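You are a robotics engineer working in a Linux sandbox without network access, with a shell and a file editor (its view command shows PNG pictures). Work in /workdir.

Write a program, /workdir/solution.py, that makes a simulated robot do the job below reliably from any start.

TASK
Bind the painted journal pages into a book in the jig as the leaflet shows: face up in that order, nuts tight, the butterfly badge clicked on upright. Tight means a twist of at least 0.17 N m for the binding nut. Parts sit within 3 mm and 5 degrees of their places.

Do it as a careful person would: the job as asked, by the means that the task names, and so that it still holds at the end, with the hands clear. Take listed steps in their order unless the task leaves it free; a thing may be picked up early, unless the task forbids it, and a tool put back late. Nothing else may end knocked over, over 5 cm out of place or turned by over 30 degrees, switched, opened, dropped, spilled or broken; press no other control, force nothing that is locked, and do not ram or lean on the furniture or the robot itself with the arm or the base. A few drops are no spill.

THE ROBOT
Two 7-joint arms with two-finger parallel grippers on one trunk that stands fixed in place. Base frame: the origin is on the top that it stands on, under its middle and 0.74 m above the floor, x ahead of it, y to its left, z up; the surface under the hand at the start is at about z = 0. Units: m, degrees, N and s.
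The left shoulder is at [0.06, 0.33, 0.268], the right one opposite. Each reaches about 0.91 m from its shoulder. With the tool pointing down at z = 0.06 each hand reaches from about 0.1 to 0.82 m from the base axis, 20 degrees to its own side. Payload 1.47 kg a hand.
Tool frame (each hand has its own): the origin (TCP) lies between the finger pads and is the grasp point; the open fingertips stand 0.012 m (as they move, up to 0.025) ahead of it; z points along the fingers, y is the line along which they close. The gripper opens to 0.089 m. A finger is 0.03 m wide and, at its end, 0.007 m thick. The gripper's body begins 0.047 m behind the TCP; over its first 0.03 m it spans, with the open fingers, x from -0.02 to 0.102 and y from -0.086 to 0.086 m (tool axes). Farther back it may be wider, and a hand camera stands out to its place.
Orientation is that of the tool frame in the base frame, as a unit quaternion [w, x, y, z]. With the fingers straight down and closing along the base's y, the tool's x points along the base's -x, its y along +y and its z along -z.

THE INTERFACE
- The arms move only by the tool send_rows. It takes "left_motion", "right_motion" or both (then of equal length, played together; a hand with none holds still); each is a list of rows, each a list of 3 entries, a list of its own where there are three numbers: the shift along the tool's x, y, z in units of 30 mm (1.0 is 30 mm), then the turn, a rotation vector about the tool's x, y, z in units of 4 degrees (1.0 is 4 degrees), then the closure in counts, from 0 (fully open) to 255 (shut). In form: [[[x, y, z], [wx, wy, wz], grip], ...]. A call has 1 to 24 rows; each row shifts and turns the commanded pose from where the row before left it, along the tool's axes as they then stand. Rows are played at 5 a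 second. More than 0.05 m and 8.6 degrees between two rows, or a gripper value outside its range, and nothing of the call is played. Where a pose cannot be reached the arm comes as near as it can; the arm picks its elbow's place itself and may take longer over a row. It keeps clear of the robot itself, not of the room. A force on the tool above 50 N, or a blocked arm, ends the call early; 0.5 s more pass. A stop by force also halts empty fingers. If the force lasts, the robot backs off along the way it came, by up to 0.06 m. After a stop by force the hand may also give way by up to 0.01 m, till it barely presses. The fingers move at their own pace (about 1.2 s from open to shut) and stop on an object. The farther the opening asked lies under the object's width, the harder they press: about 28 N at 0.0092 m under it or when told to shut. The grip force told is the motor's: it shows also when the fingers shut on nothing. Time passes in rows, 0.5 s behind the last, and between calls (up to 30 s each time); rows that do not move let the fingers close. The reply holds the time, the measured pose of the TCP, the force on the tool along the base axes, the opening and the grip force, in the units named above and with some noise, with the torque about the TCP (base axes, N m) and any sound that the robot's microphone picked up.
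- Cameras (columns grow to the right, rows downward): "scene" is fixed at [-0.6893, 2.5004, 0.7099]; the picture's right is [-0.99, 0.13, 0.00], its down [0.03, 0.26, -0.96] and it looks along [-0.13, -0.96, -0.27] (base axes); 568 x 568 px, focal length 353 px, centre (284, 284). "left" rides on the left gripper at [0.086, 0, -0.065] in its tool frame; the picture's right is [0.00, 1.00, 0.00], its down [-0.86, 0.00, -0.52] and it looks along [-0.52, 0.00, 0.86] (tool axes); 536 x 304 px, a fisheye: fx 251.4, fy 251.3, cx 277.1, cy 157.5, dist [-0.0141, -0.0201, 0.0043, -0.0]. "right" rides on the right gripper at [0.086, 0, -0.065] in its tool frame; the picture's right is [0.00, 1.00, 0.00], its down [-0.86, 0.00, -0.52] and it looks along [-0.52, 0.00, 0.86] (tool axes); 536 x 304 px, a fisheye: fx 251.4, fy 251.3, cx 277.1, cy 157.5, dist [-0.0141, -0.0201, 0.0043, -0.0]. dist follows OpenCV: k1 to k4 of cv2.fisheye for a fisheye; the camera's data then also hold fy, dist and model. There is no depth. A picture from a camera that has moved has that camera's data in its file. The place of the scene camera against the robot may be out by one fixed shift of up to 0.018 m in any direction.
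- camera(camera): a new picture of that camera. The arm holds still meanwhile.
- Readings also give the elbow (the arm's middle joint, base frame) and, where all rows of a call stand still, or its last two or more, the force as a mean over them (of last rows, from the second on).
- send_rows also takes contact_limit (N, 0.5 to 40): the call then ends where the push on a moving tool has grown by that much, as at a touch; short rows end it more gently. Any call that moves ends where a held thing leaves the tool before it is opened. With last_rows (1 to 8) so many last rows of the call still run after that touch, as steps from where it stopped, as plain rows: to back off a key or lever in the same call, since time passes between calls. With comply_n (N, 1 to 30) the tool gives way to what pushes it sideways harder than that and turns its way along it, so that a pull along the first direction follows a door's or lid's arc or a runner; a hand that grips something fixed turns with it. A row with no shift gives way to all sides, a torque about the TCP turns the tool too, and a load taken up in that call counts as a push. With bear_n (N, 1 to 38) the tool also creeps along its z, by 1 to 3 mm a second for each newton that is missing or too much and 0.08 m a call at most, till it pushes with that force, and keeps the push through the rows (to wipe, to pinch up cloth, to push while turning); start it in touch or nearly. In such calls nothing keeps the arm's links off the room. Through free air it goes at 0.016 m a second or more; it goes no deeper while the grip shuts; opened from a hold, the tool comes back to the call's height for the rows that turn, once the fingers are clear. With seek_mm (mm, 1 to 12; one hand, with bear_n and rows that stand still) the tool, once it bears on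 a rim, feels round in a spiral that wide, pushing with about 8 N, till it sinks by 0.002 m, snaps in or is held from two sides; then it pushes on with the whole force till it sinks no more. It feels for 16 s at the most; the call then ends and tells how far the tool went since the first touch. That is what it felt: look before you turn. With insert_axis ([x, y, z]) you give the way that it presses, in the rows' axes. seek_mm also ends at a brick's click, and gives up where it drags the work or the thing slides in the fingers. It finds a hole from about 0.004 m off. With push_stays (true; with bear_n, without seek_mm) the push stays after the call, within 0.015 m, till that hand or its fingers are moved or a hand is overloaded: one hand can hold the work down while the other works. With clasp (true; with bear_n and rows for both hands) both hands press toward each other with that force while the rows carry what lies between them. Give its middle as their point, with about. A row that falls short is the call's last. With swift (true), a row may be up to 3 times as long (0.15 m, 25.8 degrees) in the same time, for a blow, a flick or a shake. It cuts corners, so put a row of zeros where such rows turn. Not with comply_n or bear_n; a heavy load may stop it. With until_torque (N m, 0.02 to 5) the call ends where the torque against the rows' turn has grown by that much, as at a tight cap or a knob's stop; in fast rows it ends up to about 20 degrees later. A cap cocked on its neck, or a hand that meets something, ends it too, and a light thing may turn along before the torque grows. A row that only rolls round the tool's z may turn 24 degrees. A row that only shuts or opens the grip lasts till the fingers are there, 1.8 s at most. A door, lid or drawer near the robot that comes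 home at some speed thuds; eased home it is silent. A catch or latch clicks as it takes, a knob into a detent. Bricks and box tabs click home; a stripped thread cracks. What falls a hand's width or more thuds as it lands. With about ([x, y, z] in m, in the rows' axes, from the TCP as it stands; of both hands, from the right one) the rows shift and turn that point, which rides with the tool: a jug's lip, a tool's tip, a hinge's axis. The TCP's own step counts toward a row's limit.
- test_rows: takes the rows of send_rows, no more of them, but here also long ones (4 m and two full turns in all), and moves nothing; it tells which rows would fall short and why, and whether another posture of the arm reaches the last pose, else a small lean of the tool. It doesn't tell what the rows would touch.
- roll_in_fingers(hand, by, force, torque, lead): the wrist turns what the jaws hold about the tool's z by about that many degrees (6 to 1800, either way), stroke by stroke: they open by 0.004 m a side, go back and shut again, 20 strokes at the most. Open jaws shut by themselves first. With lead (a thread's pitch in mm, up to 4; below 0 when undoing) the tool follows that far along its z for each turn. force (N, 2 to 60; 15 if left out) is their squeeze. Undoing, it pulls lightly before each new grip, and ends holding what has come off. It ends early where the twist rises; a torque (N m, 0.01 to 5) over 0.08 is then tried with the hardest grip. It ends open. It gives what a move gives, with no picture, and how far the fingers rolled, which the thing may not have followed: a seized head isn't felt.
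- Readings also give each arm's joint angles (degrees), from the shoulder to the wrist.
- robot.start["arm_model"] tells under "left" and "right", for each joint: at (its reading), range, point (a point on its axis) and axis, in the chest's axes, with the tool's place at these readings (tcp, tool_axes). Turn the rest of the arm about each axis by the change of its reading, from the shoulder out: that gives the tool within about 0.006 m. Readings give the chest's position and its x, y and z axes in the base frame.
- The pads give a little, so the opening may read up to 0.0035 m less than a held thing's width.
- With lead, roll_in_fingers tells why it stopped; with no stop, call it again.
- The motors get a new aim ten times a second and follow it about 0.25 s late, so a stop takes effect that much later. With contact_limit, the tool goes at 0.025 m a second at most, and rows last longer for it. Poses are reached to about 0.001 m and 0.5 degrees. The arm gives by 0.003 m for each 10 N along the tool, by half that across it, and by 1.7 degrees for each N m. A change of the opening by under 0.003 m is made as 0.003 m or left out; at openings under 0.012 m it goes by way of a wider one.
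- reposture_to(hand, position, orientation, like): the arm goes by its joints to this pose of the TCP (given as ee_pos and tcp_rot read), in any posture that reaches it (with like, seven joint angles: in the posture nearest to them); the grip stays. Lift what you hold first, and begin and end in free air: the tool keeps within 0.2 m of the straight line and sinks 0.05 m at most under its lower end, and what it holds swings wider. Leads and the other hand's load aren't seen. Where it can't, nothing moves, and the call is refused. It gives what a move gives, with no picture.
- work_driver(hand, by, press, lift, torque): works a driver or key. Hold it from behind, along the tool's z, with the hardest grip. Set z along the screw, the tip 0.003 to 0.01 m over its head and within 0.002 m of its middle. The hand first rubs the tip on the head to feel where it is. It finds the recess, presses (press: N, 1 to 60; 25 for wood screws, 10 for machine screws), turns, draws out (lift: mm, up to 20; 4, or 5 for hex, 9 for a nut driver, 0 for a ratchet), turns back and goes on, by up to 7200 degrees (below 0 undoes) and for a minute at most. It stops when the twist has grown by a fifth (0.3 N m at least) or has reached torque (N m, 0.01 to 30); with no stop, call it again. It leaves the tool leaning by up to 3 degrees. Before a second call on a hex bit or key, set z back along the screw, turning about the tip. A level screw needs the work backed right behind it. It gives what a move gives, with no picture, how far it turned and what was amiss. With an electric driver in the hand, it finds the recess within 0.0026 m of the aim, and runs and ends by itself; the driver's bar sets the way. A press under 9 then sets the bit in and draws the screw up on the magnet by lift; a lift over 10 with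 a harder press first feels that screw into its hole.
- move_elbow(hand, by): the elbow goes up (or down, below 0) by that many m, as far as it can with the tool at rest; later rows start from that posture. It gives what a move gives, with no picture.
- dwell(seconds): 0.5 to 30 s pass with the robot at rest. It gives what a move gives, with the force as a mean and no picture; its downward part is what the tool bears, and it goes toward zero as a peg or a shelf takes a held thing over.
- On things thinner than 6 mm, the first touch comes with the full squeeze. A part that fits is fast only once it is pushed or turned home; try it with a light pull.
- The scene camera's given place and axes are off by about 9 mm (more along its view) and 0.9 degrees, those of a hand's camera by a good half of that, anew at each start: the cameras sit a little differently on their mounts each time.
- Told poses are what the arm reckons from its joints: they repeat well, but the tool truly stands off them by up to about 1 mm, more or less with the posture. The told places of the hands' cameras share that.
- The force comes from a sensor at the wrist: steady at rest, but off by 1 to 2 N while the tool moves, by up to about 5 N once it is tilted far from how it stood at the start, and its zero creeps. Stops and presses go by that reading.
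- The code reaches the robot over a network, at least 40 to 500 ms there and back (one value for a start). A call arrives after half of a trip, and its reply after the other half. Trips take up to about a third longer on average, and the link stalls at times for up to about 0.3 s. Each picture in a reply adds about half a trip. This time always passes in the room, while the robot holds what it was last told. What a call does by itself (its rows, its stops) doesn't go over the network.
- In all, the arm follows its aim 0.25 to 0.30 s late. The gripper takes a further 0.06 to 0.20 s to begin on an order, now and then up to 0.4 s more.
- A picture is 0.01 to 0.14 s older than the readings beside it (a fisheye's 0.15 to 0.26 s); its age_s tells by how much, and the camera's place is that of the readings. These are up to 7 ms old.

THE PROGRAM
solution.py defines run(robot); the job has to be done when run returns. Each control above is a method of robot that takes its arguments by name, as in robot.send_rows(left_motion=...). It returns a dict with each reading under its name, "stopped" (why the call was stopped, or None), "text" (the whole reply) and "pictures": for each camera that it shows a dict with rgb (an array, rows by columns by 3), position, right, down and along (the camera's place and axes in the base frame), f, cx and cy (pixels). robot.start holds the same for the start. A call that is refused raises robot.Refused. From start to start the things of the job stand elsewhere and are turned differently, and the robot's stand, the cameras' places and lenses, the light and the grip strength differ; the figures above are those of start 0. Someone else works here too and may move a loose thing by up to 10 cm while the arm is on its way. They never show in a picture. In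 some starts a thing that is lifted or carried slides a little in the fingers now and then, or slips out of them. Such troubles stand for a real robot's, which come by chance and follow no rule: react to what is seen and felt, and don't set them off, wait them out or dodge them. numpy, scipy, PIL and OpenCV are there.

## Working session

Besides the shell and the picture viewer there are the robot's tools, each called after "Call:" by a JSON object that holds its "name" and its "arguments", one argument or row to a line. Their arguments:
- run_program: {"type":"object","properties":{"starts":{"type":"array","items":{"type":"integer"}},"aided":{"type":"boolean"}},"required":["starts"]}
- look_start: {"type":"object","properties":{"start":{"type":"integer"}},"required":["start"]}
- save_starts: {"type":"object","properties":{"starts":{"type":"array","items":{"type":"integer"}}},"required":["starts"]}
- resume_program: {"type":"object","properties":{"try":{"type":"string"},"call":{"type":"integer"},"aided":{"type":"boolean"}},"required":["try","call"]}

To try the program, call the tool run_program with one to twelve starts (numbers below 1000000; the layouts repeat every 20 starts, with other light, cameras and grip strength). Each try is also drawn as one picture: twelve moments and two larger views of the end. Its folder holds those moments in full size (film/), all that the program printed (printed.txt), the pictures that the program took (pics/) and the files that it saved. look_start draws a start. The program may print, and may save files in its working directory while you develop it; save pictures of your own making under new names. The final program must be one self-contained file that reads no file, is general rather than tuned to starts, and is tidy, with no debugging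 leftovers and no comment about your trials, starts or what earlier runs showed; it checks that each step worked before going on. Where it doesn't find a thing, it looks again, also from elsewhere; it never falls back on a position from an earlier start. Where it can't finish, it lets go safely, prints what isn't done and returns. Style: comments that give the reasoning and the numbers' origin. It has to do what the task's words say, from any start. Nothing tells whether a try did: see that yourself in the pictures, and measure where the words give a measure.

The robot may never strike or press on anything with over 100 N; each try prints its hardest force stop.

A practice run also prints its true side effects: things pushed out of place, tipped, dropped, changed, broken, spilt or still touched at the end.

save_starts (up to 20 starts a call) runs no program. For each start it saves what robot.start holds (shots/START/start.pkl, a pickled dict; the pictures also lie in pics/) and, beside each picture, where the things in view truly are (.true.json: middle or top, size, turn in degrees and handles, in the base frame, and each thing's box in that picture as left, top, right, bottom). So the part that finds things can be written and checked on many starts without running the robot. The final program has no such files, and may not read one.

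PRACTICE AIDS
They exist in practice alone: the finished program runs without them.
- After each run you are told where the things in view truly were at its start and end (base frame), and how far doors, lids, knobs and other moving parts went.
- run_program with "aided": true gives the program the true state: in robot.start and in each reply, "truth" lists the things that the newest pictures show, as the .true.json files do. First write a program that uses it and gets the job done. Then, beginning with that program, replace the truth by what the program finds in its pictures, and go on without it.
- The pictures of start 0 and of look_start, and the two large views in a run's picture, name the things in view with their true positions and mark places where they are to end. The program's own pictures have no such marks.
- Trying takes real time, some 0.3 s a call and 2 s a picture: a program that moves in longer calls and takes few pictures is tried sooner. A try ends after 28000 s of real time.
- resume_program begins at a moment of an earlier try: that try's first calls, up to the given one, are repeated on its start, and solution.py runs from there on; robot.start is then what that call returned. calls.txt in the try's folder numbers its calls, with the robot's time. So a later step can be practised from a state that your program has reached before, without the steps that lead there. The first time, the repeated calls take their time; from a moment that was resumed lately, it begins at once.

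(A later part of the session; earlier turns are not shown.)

```bash
cd /workdir; ls; wc -l src/*; cat build.sh; cat src/a_geom.py src/b_arm.py
```

```text
__pycache__
build.sh
cal.pkl
cam0.py
dev_survey.py
dev_tail.py
exp.py
k2.py
k3.py
kin0.py
last.sh
lg.sh
lib0.py
m1.py
mos.py
p1.py
p2.py
pdev.py
pics
pl.sh
r1.py
r2.py
rdev.py
runs
shots
show.py
solution.py
src
start0
tab.py
tab2.py
tab3.py
v1.py
v2.py
v3.py
v4.py
v5.py
v6.py
v7.py
v8.py
v9.py
vdev.py
view
  269 src/a_geom.py
  235 src/b_arm.py
  241 src/c_view.py
  171 src/d_parts.py
  189 src/e_bench.py
  592 src/f_job.py
 1697 total
cd /workdir; if [ "$1" = dev ]; then cat src/*.py dev_tail.py > solution.py; else cat src/*.py > solution.py; fi; python3 -m py_compile solution.py && wc -l solution.py
from dataclasses import dataclass, field
from functools import partial
from itertools import product
from typing import NamedTuple

import cv2
import numpy as np
from scipy.spatial.transform import Rotation

# ---------------------------------------------------------------------------------------------
# The parts (m). Sizes and heights were read off the parts; every place is found in pictures.
# ---------------------------------------------------------------------------------------------
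BOARD_TOP = 0.009             # the binding board lies on the table, whose top is z = 0
BOARD_HALF = np.array([0.155, 0.415])
JIG_ON_BOARD = np.array([-0.045, 0.0])
JIG_HALF, FENCE_TOP = 0.076, 0.035
REST_TOP = 0.029              # top of the jig and of the blocks that the sheets lie on
REST_HALF = 0.029             # half the side of such a block
HOLE_ALONG = 0.036            # holes and posts: either side of a sheet's middle, along the spine
HOLE_ACROSS = 0.0525          # ... and this far from the middle toward the spine
HOLE_RADIUS = 0.0035
POST_RADIUS, POST_TOP = 0.0025, 0.060
STRIP_HALF = np.array([0.0625, 0.010])
STRIP_THICK = 0.005
STRIP_REST_TOP = 0.019        # the strip lies on two small blocks, one under each end
NUT_RADIUS, NUT_HEIGHT = 0.012, 0.011
BADGE_RADIUS, BADGE_HEIGHT = 0.021, 0.011
BADGE_FACE = 0.020            # radius of its light face; the wooden rim blends into the board
STUD = np.array([0.015, -0.010])   # the badge's stud, from the front cover's middle
STUD_HEIGHT = 0.004

# Half side and thickness of the sheets, in the leaflet's order from the bottom up.
SHEETS = {"back cover": (0.0655, 0.003), "red page": (0.0625, 0.0025),
          "yellow page": (0.0625, 0.0025), "teal page": (0.0625, 0.0025),
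          "white page": (0.0625, 0.0025), "front cover": (0.0655, 0.003)}
STRIP, NUT, BADGE = "spine strip", "nut", "badge"
# Width between the fingers and height of the parts that are taken from above.
SMALL_PARTS = {STRIP: (2 * STRIP_HALF[1], STRIP_THICK), NUT: (2 * NUT_RADIUS, NUT_HEIGHT),
               BADGE: (2 * BADGE_RADIUS, BADGE_HEIGHT)}

X, Y, Z = np.eye(3)
DOWN = np.diag([-1.0, 1.0, -1.0])   # fingers down, closing along y, camera on the robot's side
FULL_OPENING = 0.089
CAMERA_ON_TOOL = np.array([0.086, 0.0, -0.065])


class Trouble(Exception):
    """A step did not work out; the text says which."""


# ---------------------------------------------------------------------------------------------
# Geometry
# ---------------------------------------------------------------------------------------------
def turn(axis, degrees):
    return Rotation.from_rotvec(np.radians(degrees) * np.asarray(axis, float)).as_matrix()


def rotation_vector(R):
    return Rotation.from_matrix(R).as_rotvec()


def heading(v):
    return np.degrees(np.arctan2(v[1], v[0]))


def wrap(degrees, period=360):
    return (degrees + period / 2) % period - period / 2


def at_height(p, z):
    return np.array([p[0], p[1], z])


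class Pose(NamedTuple):
    """A pose of the tool and the opening asked of its fingers."""
    p: np.ndarray
    R: np.ndarray
    opening: float = 0.0

    def shifted(self, by):
        return self._replace(p=self.p + by)

    def raised_to(self, z):
        return self._replace(p=at_height(self.p, z))

    def opened(self, opening):
        return self._replace(opening=opening)

    def turned(self, R, about):
        return Pose(about + R @ (self.p - about), R @ self.R, self.opening)

    def toward(self, goal, count):
        """Equal steps along the straight line to goal, the last one being goal."""
        swing = rotation_vector(self.R.T @ goal.R)
        return [Pose(self.p + (goal.p - self.p) * s,
                     self.R @ Rotation.from_rotvec(swing * s).as_matrix(), goal.opening)
                for s in np.arange(1, count + 1) / count]

    def steps_to(self, goal, shift, degrees):
        swing = np.degrees(np.linalg.norm(rotation_vector(self.R.T @ goal.R)))
        return int(max(1, np.ceil(np.linalg.norm(goal.p - self.p) / shift), np.ceil(swing / degrees)))


class Frame(NamedTuple):
    """A place and axes; for a part, the middle of its top face, with y toward the spine."""
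    p: np.ndarray
    R: np.ndarray

    def point(self, local):
        local = np.asarray(local, float)
        return self.p + local @ self.R[:, :local.shape[-1]].T

    def local(self, point):
        return (point - self.p) @ self.R

    def moved(self, by):
        """Shifted (m) and turned (rad) by six numbers, along its own axes."""
        return Frame(self.point(by[:3]), self.R @ Rotation.from_rotvec(by[3:]).as_matrix())

    def in_hand(self, tool):
        """This frame in the tool's axes: how the part is gripped."""
        return Frame((self.p - tool.p) @ tool.R, tool.R.T @ self.R)

    def carried_by(self, tool):
        """For a grip: where the part is with the tool at that pose."""
        return Frame(tool.p + tool.R @ self.p, tool.R @ self.R)

    def tool_for(self, part):
        """For a grip: the pose of the tool that puts the part there."""
        R = part.R @ self.R.T
        return Pose(part.p - R @ self.p, R)

    @property
    def yaw(self):
        return heading(self.R[:, 0])


def level(p, z, yaw=0.0):
    return Frame(at_height(p, z), turn(Z, yaw))


@dataclass
class Solid:
    """A box whose upright edges are rounded by radius; with no width, it is a cylinder."""
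    centre: np.ndarray
    half: tuple
    R: np.ndarray = field(default_factory=lambda: np.eye(3))
    radius: float = 0.0

    def distance(self, points):
        d = np.abs((points - self.centre) @ self.R) - self.half
        side = self.outside(d[..., 0], d[..., 1]) - self.radius
        return self.outside(side, d[..., 2])

    @staticmethod
    def outside(a, b):
        return np.hypot(np.maximum(a, 0), np.maximum(b, 0)) + np.minimum(np.maximum(a, b), 0)


def upright(centre, half, low, high, R=np.eye(3), radius=0.0):
    return Solid(at_height(centre, (low + high) / 2), (*half, (high - low) / 2), R, radius)


def clearance(points, radii, solids):
    """Least gap between balls (points[..., n, 3], radii[n]) and the solids; below 0 they meet."""
    gap = np.full(points.shape[:-2], 1.0)
    for solid in solids:
        gap = np.minimum(gap, (solid.distance(points) - radii).min(-1))
    return gap


def tip_reach(opening):
    """How far the fingertips stand ahead of the TCP: they swing on links of 55 mm."""
    return np.sqrt(0.055 ** 2 - (opening / 2 - 0.009) ** 2) - 0.0299


def finger_points(opening):
    """Points on the left and right finger, shape (2, n, 3), in the tool frame.

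    The pairs are (distance behind the tip, thickness there): a thin tip, a thicker shank, and the
    linkage that bulges out toward the knuckle.
    """
    profile = [(0, 0.0065), (0.006, 0.0065), (0.012, 0.0125), (0.022, 0.0125), (0.034, 0.0125),
               (0.048, 0.031), (0.063, 0.051)]
    one = np.array([[x, min(opening / 2 + y, 0.086), tip_reach(opening) - back]
                    for back, thick in profile for y in (0, thick)
                    for x in (-0.015, -0.005, 0.005, 0.015)])
    return np.array([one, one * [1, -1, 1]])


# Balls (x, y, z, radius) that cover the gripper's body, its side block and the camera.
HAND_BALLS = np.array([[0, 0.025, -0.075, 0.028], [0, -0.025, -0.075, 0.028],
                       [0, 0.014, -0.110, 0.037], [0, -0.014, -0.110, 0.037],
                       [-0.032, 0, -0.100, 0.025], [0.055, 0, -0.085, 0.020],
                       [0.083, 0, -0.067, 0.022]])


def hand_clearance(poses, solids):
    """Least gap between the hand and the solids at each of the poses."""
    balls = {w: np.vstack([np.pad(finger_points(w).reshape(-1, 3), ((0, 0), (0, 1))), HAND_BALLS])
             for w in {pose.opening for pose in poses}}
    points = np.array([pose.p + balls[pose.opening][:, :3] @ pose.R.T for pose in poses])
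    return clearance(points, balls[poses[0].opening][:, 3], solids)


class Chain:
    """Kinematics of one arm, for many postures (rows of joint angles in degrees) at once."""

    def __init__(self, start, hand):
        model = start["arm_model"][hand]
        chest, origin = np.array(start["chest axes"]), np.array(start["chest position"])
        self.home = np.array(model["at"], float)
        self.limits = np.array(model["range"], float).T
        self.points = origin + np.array(model["point"]) @ chest
        self.axes = np.array(model["axis"]) @ chest
        self.axes /= np.linalg.norm(self.axes, axis=1, keepdims=True)
        self.tcp = origin + np.array(model["tcp"]) @ chest
        self.tool = Rotation.from_matrix((np.array(model["tool_axes"]) @ chest).T).as_matrix()
        self.shoulder = self.points[0]

    def forward(self, q):
        """TCP, tool axes, and a point on each joint's axis with that axis."""
        R, shift = np.tile(np.eye(3), (len(q), 1, 1)), np.zeros((len(q), 3))
        points, axes = [], []
        for point, axis, angle in zip(self.points, self.axes, np.radians(q - self.home).T):
            points.append(R @ point + shift)
            axes.append(R @ axis)
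            R = R @ Rotation.from_rotvec(angle[:, None] * axis).as_matrix()
            shift = points[-1] - R @ point
        return R @ self.tcp + shift, R @ self.tool, np.stack(points, 1), np.stack(axes, 1)

    def solve(self, q, p, R, rounds):
        """Postures near q that reach the poses (damped least squares), and what error is left."""
        for _ in range(rounds):
            tcp, tool, points, axes = self.forward(q)
            error = np.hstack([p - tcp, 0.2 * rotation_vector(R @ tool.transpose(0, 2, 1))])
            J = np.concatenate([np.cross(axes, tcp[:, None] - points), 0.2 * axes], 2)
            damped = J.transpose(0, 2, 1) @ J + 1e-4 * np.eye(6)
            step = np.degrees(J @ np.linalg.solve(damped, error[..., None]))[..., 0]
            q = q + step * np.minimum(1, 25 / (np.abs(step).max(1, keepdims=True) + 1e-9))
        return q, np.linalg.norm(error, axis=1)

    def seeds(self, pose):
        """Elbow-up first guesses: three swings of the elbow, three bends and two rolls of the wrist."""
        way = np.sign(self.axes[0, 2]) * heading(pose.p - 0.2 * pose.R[:, 2] - self.shoulder)
        return np.array([[way + swing, 10, -swing, 120, bend, 55, roll]
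                         for swing, bend, roll in product((-40, 0, 40), (-70, 0, 70), (-90, 90))], float)

    def margin(self, q):
        """Degrees left to the nearest joint limit; an elbow under 35 degrees counts as stretched."""
        return np.minimum(np.minimum(q - self.limits[0], self.limits[1] - q).min(-1), q[..., 3] - 35)

    def balls(self, q):
        """Balls that cover the arm: points, radii, and how many of them make the upper arm."""
        tcp, tool, joints, axes = self.forward(q)
        shoulder, top, elbow, wrist, flange = (joints[:, i] for i in (1, 2, 3, 4, 6))
        bend = wrist + axes[:, 4] * np.sum((elbow - wrist) * axes[:, 4], 1, keepdims=True)
        upper = [(shoulder + (top - shoulder) * s, 0.06) for s in (0, 0.33, 0.66, 1)] + [(elbow, 0.065)]
        lower = [(bend + (wrist - bend) * s, 0.05) for s in (0, 0.2, 0.4, 0.6, 0.8, 1)]
        lower += [((wrist + flange) / 2, 0.05), (flange, 0.045)]
        lower += [(tcp + tool @ ball[:3], ball[3]) for ball in HAND_BALLS]
        lower += [(tcp + tool @ [0, y, z], r) for y, z, r in ((0.03, -0.02, 0.025), (-0.03, -0.02, 0.025))]
        return (np.stack([point for point, _ in upper + lower], 1),
                np.array([radius for _, radius in upper + lower]), len(upper))


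# The camera mast between the arms: its foot, the bracket above that, and the pole.
MAST = [upright((0, 0), (0, 0), 0, 0.09, radius=0.046), upright((0, 0), (0.055, 0.025), 0.08, 0.11),
        upright((-0.025, 0), (0.01, 0), 0.1, 0.8, radius=0.02)]


# ---------------------------------------------------------------------------------------------
# Moving an arm
# ---------------------------------------------------------------------------------------------
class Arm:
    """One arm: plans postures that keep clear of things, and plays poses as rows."""

    def __init__(self, robot, hand, readings, solids):
        self.robot, self.hand, self.readings, self.solids = robot, hand, readings, solids
        self.chain = Chain(robot.start, hand)
        self.column = [upright(self.chain.shoulder, (0, 0), 0, 0.3, radius=0.052),
                       upright(self.chain.shoulder, (0, 0), 0, 0.015, radius=0.065)]
        self.other = None
        self.lens = Lens()
        self.aim = self.measured().opened(FULL_OPENING)   # rows are steps from the commanded pose

    def read(self, name):
        return self.readings[f"{self.hand}_{name}"]

    def joints(self):
        return np.array(self.read("joint angles"), float)

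    def measured(self):
        w, x, y, z = self.read("tcp_rot")
        return Pose(np.array(self.read("ee_pos")), Rotation.from_quat([x, y, z, w]).as_matrix(),
                    self.read("grip_width"))

    def call(self, control, **arguments):
        reply = getattr(self.robot, control)(**arguments)
        self.readings.update({"heard": None, **reply})
        return reply

    def resync(self):
        self.aim = self.measured().opened(self.aim.opening)

    def rows(self, poses):
        rows, last = [], self.aim
        for pose in poses:
            closure = int(round(255 * (1 - np.clip(pose.opening / FULL_OPENING, 0, 1))))
            rows.append([(last.R.T @ (pose.p - last.p) / 0.03).tolist(),
                         (np.degrees(rotation_vector(last.R.T @ pose.R)) / 4).tolist(), closure])
            last = pose
        return {f"{self.hand}_motion": rows}

    def play(self, poses, **options):
        """One row for each pose. Returns whether the tool got to the last one."""
        for first in range(0, len(poses), 24):
            part = poses[first:first + 24]
            reply = self.call("send_rows", **self.rows(part), **options)
            self.aim = part[-1]
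            if reply["stopped"] or "bear_n" in options or np.linalg.norm(self.measured().p - self.aim.p) > 0.004:
                self.resync()
                return False
        return True

    def line(self, goals, step):
        poses, last = [], self.aim
        for goal in goals:
            poses += last.toward(goal, last.steps_to(goal, step, 8))
            last = goal
        return poses

    def move(self, *goals, step=0.03):
        """Go through the goals on straight lines, by rows of the given length."""
        if not self.play(self.line(goals, step)):
            raise Trouble(f"the {self.hand} hand did not get where it was sent: {self.readings['stopped']}")

    def feel(self, goal, step=0.003):
        """Go toward goal but stop at a touch; returns whether it got there.

        The limit is over twice the 2 N that the sensor is off by in motion.
        """
        return self.play(self.line([goal], step), contact_limit=5)

    def settle(self, goal):
        """Go to goal and take out the half millimetre of backlash that the readings then show."""
        self.move(goal, step=0.01)
        self.play([self.aim.shifted(goal.p - self.measured().p)] * 2)

    def set_opening(self, opening):
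        if opening != self.aim.opening or abs(self.read("grip_width") - opening) > 0.003:
            self.play([self.aim.opened(opening)])

    def holds(self, width, tolerance):
        """The pads give a little, so the opening may read less than the width but not more."""
        return width - tolerance < self.read("grip_width") < width + 0.002

    def picture(self):
        self.call("dwell", seconds=0.5)   # a picture is up to 0.26 s old: be at rest by then
        return View(self.call("camera", camera=self.hand)["pictures"][self.hand], self)

    # Planning
    def room_to_spare(self, q):
        """Least gap between the arm in each posture and the robot itself or the things around."""
        points, radii, upper = self.chain.balls(q)
        other, other_radii, _ = self.other.chain.balls(self.other.joints()[None])
        between = np.linalg.norm(points[:, :, None] - other[0], axis=-1) - radii[:, None] - other_radii
        return np.minimum.reduce([
            between.min((1, 2)) - 0.015,      # the robot keeps about 15 mm from itself
            clearance(points, radii + 0.012, MAST + self.other.column),
            clearance(points[:, upper + 2:], radii[upper + 2:] + 0.012, self.column),
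            clearance(points[:, :upper + 8], radii[:upper + 8] + 0.01, self.solids())])

    def postures(self, paths):
        """For paths of equally many poses: (quality, index of the path, posture to begin it in).

        Rows move the joints about as little as they can, so following a path that way from a
        posture shows what it comes near. Quality is 1 with 20 degrees and 20 mm to spare all the
        way, and 0 at a limit; the best come first.
        """
        index = np.repeat(np.arange(len(paths)), 19)
        q = np.vstack([np.vstack([self.joints(), self.chain.seeds(path[0])]) for path in paths])

        def reach(q, poses, rounds):
            return self.chain.solve(q, np.array([pose.p for pose in poses])[index],
                                    np.array([pose.R for pose in poses])[index], rounds)

        def rate(q, error):
            spare = np.minimum(self.chain.margin(q) / 20, self.room_to_spare(q) / 0.02)
            return np.where(error < 0.002, np.minimum(spare, 1), -1)

        first, error = reach(q, [path[0] for path in paths], 30)
        first[:, ::2] = wrap(first[:, ::2])
        quality, q = rate(first, error), first
        for k in range(1, len(paths[0])):
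            count = max(path[k - 1].steps_to(path[k], 0.05, 15) for path in paths)
            for poses in zip(*[path[k - 1].toward(path[k], count) for path in paths]):
                alive = quality > 0
                if not alive.any():
                    return []
                index, first = index[alive], first[alive]
                q, error = reach(q[alive], poses, 4)
                quality = np.minimum(quality[alive], rate(q, error))
        effort = np.abs(first - self.joints()).sum(1) / 3000 + np.abs(first[:, 2]) / 1000
        order = [i for i in np.argsort(effort - quality) if quality[i] > 0]
        return [(quality[i] - effort[i], index[i], first[i]) for i in order]

    def swing_is_clear(self, q_from, q_to):
        """Whether the arm keeps off the things around while its joints turn evenly between two postures.

        The robot refuses a swing that comes too near itself.
        """
        q = q_from + np.linspace(0, 1, 25)[:, None] * (q_to - q_from)
        tcp, tool = self.chain.forward(q)[:2]
        gap = hand_clearance([Pose(p, R, self.aim.opening) for p, R in zip(tcp, tool)], self.solids())
        points, radii, upper = self.chain.balls(q)
        links = clearance(points[:, :upper + 8], radii[:upper + 8], self.solids())
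        return gap.min() > min(0.035, gap[0] - 0.005, gap[-1] - 0.005) and links.min() > 0.005

    def swing(self, pose, q):
        x, y, z, w = Rotation.from_matrix(pose.R).as_quat()
        try:
            reply = self.call("reposture_to", hand=self.hand, position=pose.p.tolist(),
                              orientation=[w, x, y, z], like=q.tolist())
        except self.robot.Refused:
            return False
        self.aim = pose.opened(self.aim.opening)
        if reply["stopped"] or np.linalg.norm(self.measured().p - pose.p) > 0.004:
            self.resync()
            return False
        return True

    def travel(self, pose, q):
        """Go to pose in posture q: directly if that is clear, else over higher stations."""
        def station(pose, q):
            high = pose.shifted(np.array([0, 0, 0.08]))
            return high, self.chain.solve(q[None], high.p, high.R[None], 10)[0][0]

        now, goal = self.joints(), (pose, q)
        if np.abs(q - now).max() < 1 and np.linalg.norm(pose.p - self.aim.p) < 1e-4:
            return True
        rise, descent = station(self.aim, now), station(pose, q)
        q_home = np.array([q[0], -25, 0, 110, 0, 85, (now[6] + q[6]) / 2])
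        tcp, tool = self.chain.forward(q_home[None])[:2]
        home = (Pose(tcp[0], tool[0]), q_home)
        for route in ([goal], [rise, goal], [descent, goal], [rise, descent, goal], [home, goal],
                      [rise, home, descent, goal]):
            chain = [now] + [posture for _, posture in route]
            if all(self.swing_is_clear(a, b) for a, b in zip(chain, chain[1:])):
                if all(self.swing(*stop) for stop in route):
                    return True
                if np.abs(self.joints() - now).max() > 1:
                    return False
        return False

    def begin(self, paths, costs=None):
        """Go to the start of the best path that the arm can follow to its end; returns its index.

        Costs are on the scale of the quality. None comes back if no path will do.
        """
        if not paths:
            return None
        costs = np.zeros(len(paths)) if costs is None else costs
        ranked, tried = sorted(self.postures(paths), key=lambda c: costs[c[1]] - c[0]), []
        for _, index, q in ranked:
            if any(i == index and np.abs(q - old).max() < 30 for i, old in tried):
                continue
            if len(tried) == 8:
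                break
            tried.append((index, q))
            path = paths[index]
            if self.travel(path[0], q) and (len(path) == 1 or self.can_follow(path[1:])):
                return index
        return None

    def can_follow(self, poses):
        reply = self.robot.test_rows(**self.rows(poses))
        return "fall short" not in reply["text"]

    def park(self):
        """Wait high up on the arm's own side, out of the other one's way."""
        place = self.chain.shoulder * [1, 1.75, 0] + [0.22, 0, 0.3]
        if np.linalg.norm(self.measured().p - place) > 0.02:
            if self.begin([[Pose(place, turn(Z, yaw) @ DOWN)] for yaw in range(0, 360, 45)]) is None:
                raise Trouble(f"the {self.hand} arm finds no way to its parking place")

    def look_at(self, target, height, lean=20):
        """A picture from straight above target, or from as near to that as the arm gets.

        The camera is tilted 31 degrees toward the fingers; leaning the hand back brings what lies
        under the camera from the picture's edge to near its middle.
        """
        paths, costs = [], []
        for yaw, (aside, tilt) in product(range(0, 360, 30), ((0, lean), (0.5, 0), (1.0, -15))):
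            R = turn(Z, yaw) @ turn(Y, tilt) @ DOWN
            camera = target + height * (Z - aside * turn(Z, yaw) @ X)
            paths.append([Pose(camera - R @ CAMERA_ON_TOOL, R, FULL_OPENING)])
            costs.append(aside)
        gaps = hand_clearance([path[0] for path in paths], self.solids())
        free = np.flatnonzero(gaps > 0.015)
        if self.begin([paths[i] for i in free], np.array(costs)[free]) is None:
            raise Trouble(f"the {self.hand} camera cannot be brought over {target.round(3)}")
        self.set_opening(FULL_OPENING)
        return self.picture()
```

```bash
cd /workdir; cat src/c_view.py
```

```text
# ---------------------------------------------------------------------------------------------
# Pictures
# ---------------------------------------------------------------------------------------------
class Lens:
    """How a hand's camera truly sits against its told place: shift (m) and turn (rad), in its own axes."""

    def __init__(self):
        self.offset = np.zeros(6)


class View:
    """A hand camera's picture, with the means to go between it and the base frame."""

    def __init__(self, picture, arm):
        self.lens = arm.lens
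        self.told_position = np.array(picture["position"], float)
        self.told_axes = np.array([picture["right"], picture["down"], picture["along"]], float).T
        self.focal = np.array([picture["f"], picture["fy"]])
        self.middle = np.array([picture["cx"], picture["cy"]])
        self.distortion = np.array(picture["dist"], float)
        self.rgb = cv2.GaussianBlur(np.asarray(picture["rgb"], np.float32), (0, 0), 0.6)
        self.free = self.unblocked(arm)

    def camera(self, offset=None):
        offset = self.lens.offset if offset is None else offset
        return Frame(self.told_position, self.told_axes).moved(offset)

    def project(self, points, offset=None):
        q = self.camera(offset).local(points)
        radius = np.hypot(q[..., 0], q[..., 1]) + 1e-12
        angle = np.arctan2(radius, q[..., 2])
        bent = angle * np.polyval([*self.distortion[::-1], 1], angle ** 2)
        return self.middle + self.focal * q[..., :2] * (bent / radius)[..., None]

    def unblocked(self, arm):
        """1 where the picture shows the scene, 0 on the robot and outside the lens's circle."""
        free = np.zeros(self.rgb.shape[:2], np.uint8)
        cv2.circle(free, tuple(int(v) for v in self.middle), int(self.focal[0]), 1, -1)
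        hand = arm.measured()
        for finger in finger_points(hand.opening):
            for part in (finger[:40], finger[32:]):
                hull = cv2.convexHull(np.int32(self.project(hand.p + part @ hand.R.T)))
                cv2.fillPoly(free, [hull], 0)
                cv2.polylines(free, [hull], True, 0, 9)
        for some_arm, count in ((arm, 11), (arm.other, None)):
            points, radii, _ = some_arm.chain.balls(some_arm.joints()[None])
            for point, radius in zip(points[0, :count], radii):
                q = self.camera().local(point)
                if q[2] > radius:
                    size = self.focal[0] * np.arcsin(radius / np.linalg.norm(q))
                    cv2.circle(free, tuple(int(v) for v in self.project(point)), int(size), 0, -1)
        return free.astype(np.float32)

    def sample(self, pixels):
        """Colours at an array (rows, columns, 2) of pixels, and whether each shows the scene."""
        u, v = np.float32(np.moveaxis(pixels, -1, 0))
        return (cv2.remap(self.rgb, u, v, cv2.INTER_CUBIC, borderMode=cv2.BORDER_REPLICATE),
                cv2.remap(self.free, u, v, cv2.INTER_LINEAR) > 0.99)

    def flat(self, plane, half, pitch):
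        """The picture laid onto a plane: [i, j] shows plane.point((grid_x[i], grid_y[j]))."""
        grid = np.stack(np.meshgrid(*[np.arange(-round(h / pitch), round(h / pitch) + 1) * pitch for h in half],
                                    indexing="ij"), -1)
        return (*self.sample(self.project(plane.point(grid))), grid)


def tints(rgb):
    """Log brightness, redness and yellowness. A shadow changes only the first, so it weighs less."""
    r, g, b = np.moveaxis(np.log(np.maximum(rgb, 0) + 12), -1, 0)
    return np.stack([0.5 * (r + g + b) / 3, r - g, (r + g) / 2 - b], -1).astype(np.float32)


def peaks(score, least, apart):
    """Indices of the local maxima above least, the highest first."""
    top = cv2.dilate(score, np.ones((apart, apart), np.uint8))
    return sorted(map(tuple, np.argwhere((score >= top) & (score > least))), key=lambda i: -score[i])


def find_rectangles(view, plane, half, reach, yaws, pitch, least=0.5):
    """Rectangles of a known size within reach of plane's origin: (score, frame), the best first.

    Each side counts in three pieces, and each piece up to 1 by the step in colour across it: that
    way one strong edge is not enough, and a piece that is hidden does little harm.
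    """
    found = []
    size = np.round(np.array(half) / pitch).astype(int)
    for yaw in yaws:
        frame = Frame(plane.p, plane.R @ turn(Z, yaw))
        span = np.abs(turn(Z, yaw)[:2, :2]) @ reach + half + 3 * pitch
        rgb, free, grid = view.flat(frame, span, pitch)
        colour = tints(rgb)
        score, pieces = 0, 0
        for axis in (0, 1):
            step = np.roll(colour, 1, axis) - np.roll(colour, -1, axis)
            step *= (np.roll(free, 1, axis) & np.roll(free, -1, axis))[..., None]
            count = 3 if size[1 - axis] > size[axis] / 2 else 1
            length = 2 * size[1 - axis] // count
            mean = cv2.blur(step, (length, 1) if axis == 0 else (1, length))
            strength = np.linalg.norm(mean, axis=-1)
            strength /= strength + 0.1
            for side, along in product((-1, 1), np.arange(count) - count // 2):
                score = score + np.roll(strength, (side * size[axis], along * length), (axis, 1 - axis))
                pieces += 1
        inner = (slice(size[0] + 2, -size[0] - 2), slice(size[1] + 2, -size[1] - 2))
        score, grid = score[inner] / pieces, grid[inner]
        found += [(score[i], Frame(frame.point(grid[i]), frame.R)) for i in peaks(score, least, 9)]
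    return strongest(found, 0.012)


def find_discs(view, plane, radius, reach, least=0.3):
    """Discs of a known size within reach of plane's origin: (score, frame), the best first.

    An edge counts as far as it runs round the middle, so that mere pattern scores little.
    """
    pitch = 0.001
    rgb, free, grid = view.flat(plane, np.asarray(reach) + radius + 3 * pitch, pitch)
    colour = cv2.GaussianBlur(tints(rgb), (0, 0), 0.8)
    dx, dy = (np.roll(colour, 1, axis) - np.roll(colour, -1, axis) for axis in (0, 1))
    xx, xy, yy = (np.sum(a * b, -1) * free for a, b in ((dx, dx), (dx, dy), (dy, dy)))
    score, normals = 0, circle(radius, count=24).normals
    for c, s in normals:
        radial = np.sqrt(np.abs(c * c * xx + 2 * c * s * xy + s * s * yy))
        strength = np.maximum(radial - np.sqrt(np.abs(xx + yy - radial ** 2)), 0)
        shift = (-round(radius * c / pitch), -round(radius * s / pitch))
        score = score + np.roll(strength / (strength + 0.04), shift, (0, 1))
    rim = round(radius / pitch) + 2
    inner = (slice(rim, -rim),) * 2
    score, grid = np.float32(score * free / len(normals))[inner], grid[inner]
    return [(score[i], Frame(plane.point(grid[i]), plane.R)) for i in peaks(score, least, 11)]


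def strongest(found, apart):
    kept = []
    for item in sorted(found, key=lambda item: -item[0]):
        if all(np.linalg.norm(item[1].p - other[1].p) > apart for other in kept):
            kept.append(item)
    return kept


class Outline(NamedTuple):
    """Points on the edges of a part's top face, their outward normals, and the depth of the wall below."""
    points: np.ndarray
    normals: np.ndarray
    walls: np.ndarray

    def __add__(self, other):
        return Outline(*[np.concatenate(pair) for pair in zip(self, other)])

    def seen_from(self, frame, camera):
        """The points in the base frame; where a wall faces the camera, its foot is the edge seen."""
        facing = np.sum((frame.local(camera)[:2] - self.points) * self.normals, 1) > 0
        return np.column_stack([self.points, -self.walls * facing])


def rectangle(half, wall, share=0.9):
    points, normals = [], []
    for axis, side in product((0, 1), (-1, 1)):
        for s in np.linspace(-share, share, max(4, int(half[1 - axis] / 0.0025))):
            points.append(np.roll([side * half[axis], s * half[1 - axis]], axis))
            normals.append(np.roll([side, 0], axis))
    return Outline(np.array(points), np.array(normals, float), np.full(len(points), wall))


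def circle(radius, wall=0.0, centre=(0, 0), count=16):
    angles = np.arange(count) * 2 * np.pi / count
    normals = np.column_stack([np.cos(angles), np.sin(angles)])
    return Outline(centre + radius * normals, normals, np.full(count, wall))


def hole(radius, centre=(0, 0), count=16):
    """Seen from above, a hole's edge is its upper rim all round; the normals point into it."""
    rim = circle(radius, 0.0, centre, count)
    return rim._replace(normals=-rim.normals)


def find_edges(view, outline, frame, offset, reach):
    """Look across the outline, up to reach pixels to each side, for the edge that it stands for.

    Coming from the part's own face, that is the first clear edge: stronger ones may lie behind it.
    """
    local = outline.seen_from(frame, view.camera(offset).p)
    pixels = view.project(frame.point(local), offset)
    tangents = np.column_stack([-outline.normals[:, 1], outline.normals[:, 0], 0 * outline.walls])
    along = view.project(frame.point(local + 0.001 * tangents), offset) - pixels
    across = along[:, ::-1] * [-1, 1] / np.linalg.norm(along, axis=1, keepdims=True)
    steps = np.arange(-reach - 1, reach + 1.1, 0.5)
    rgb, free = view.sample(pixels[:, None] + steps[:, None] * across[:, None])
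    slope = np.linalg.norm(rgb[:, 2:] - rgb[:, :-2], axis=-1)
    before, peak, after = slope[:, :-2], slope[:, 1:-1], slope[:, 2:]
    faint = 0.04 * np.median(view.rgb)   # about twice the grain
    clear = (peak >= before) & (peak >= after) & (peak > np.maximum(faint, 0.3 * slope.max(1, keepdims=True)))
    first = np.argmax(clear, 1)
    before, peak, after = (a[np.arange(len(first)), first] for a in (before, peak, after))
    found = free.all(1) & clear.any(1)
    shift = steps[first + 2] + 0.25 * found * (after - before) / (2 * peak - before - after + 1e-6)
    return local, pixels + shift[:, None] * across, across, found * peak ** 2 / (peak ** 2 + faint ** 2), free.all(1)


def fit(views, outline, frame, spread, lens_spread=None, reaches=(4, 2, 1.5)):
    """Lay an outline onto the edges in the views, starting from frame.

    spread holds how far the six numbers of the pose may be off (0: known). With lens_spread the
    camera's offset is found, too. Returns the frame, the share of the visible outline that lies
    on an edge, and the offset.
    """
    scale = np.concatenate([spread, np.zeros(6) if lens_spread is None else lens_spread])
    first_offset, x = views[0].lens.offset, np.zeros(12)

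    def state(x):
        return frame.moved((x * scale)[:6]), first_offset + (x * scale)[6:]

    def misses(x, edges):
        pose, offset = state(x)
        return np.concatenate([np.sum((view.project(pose.point(local), offset) - target) * across, 1)
                               for view, (local, target, across, _, _) in zip(views, edges)])

    for reach in reaches:
        edges = [find_edges(view, outline, *state(x), reach) for view in views]
        weight = np.concatenate([edge[3] for edge in edges])
        for _ in range(4):
            miss = misses(x, edges)
            J = np.column_stack([(misses(x + 1e-3 * e, edges) - miss) / 1e-3 if s else 0 * miss
                                 for e, s in zip(np.eye(12), scale)])
            # Half a pixel of scatter; points far off the rest lie on some other edge.
            w = weight / 0.5 ** 2 / (1 + (miss / (reach / 3)) ** 2) ** 2
            x = x - np.linalg.solve(J.T @ (w[:, None] * J) + np.eye(12), J.T @ (w * miss) + x)
    visible = sum(edge[4].sum() for edge in edges)
    share = np.sum(weight * (np.abs(misses(x, edges)) < 0.8)) / max(visible, len(weight) / 2)
    return state(x)[0], share, state(x)[1]


def flat_spread(shift, degrees):
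    return np.array([shift, shift, 0, 0, 0, np.radians(degrees)])


def patch(view, frame, points):
    """The colours at points of a frame's plane, as far as they are visible."""
    rgb, free = view.sample(view.project(frame.point(points)).reshape(1, -1, 2))
    return rgb[free]
```

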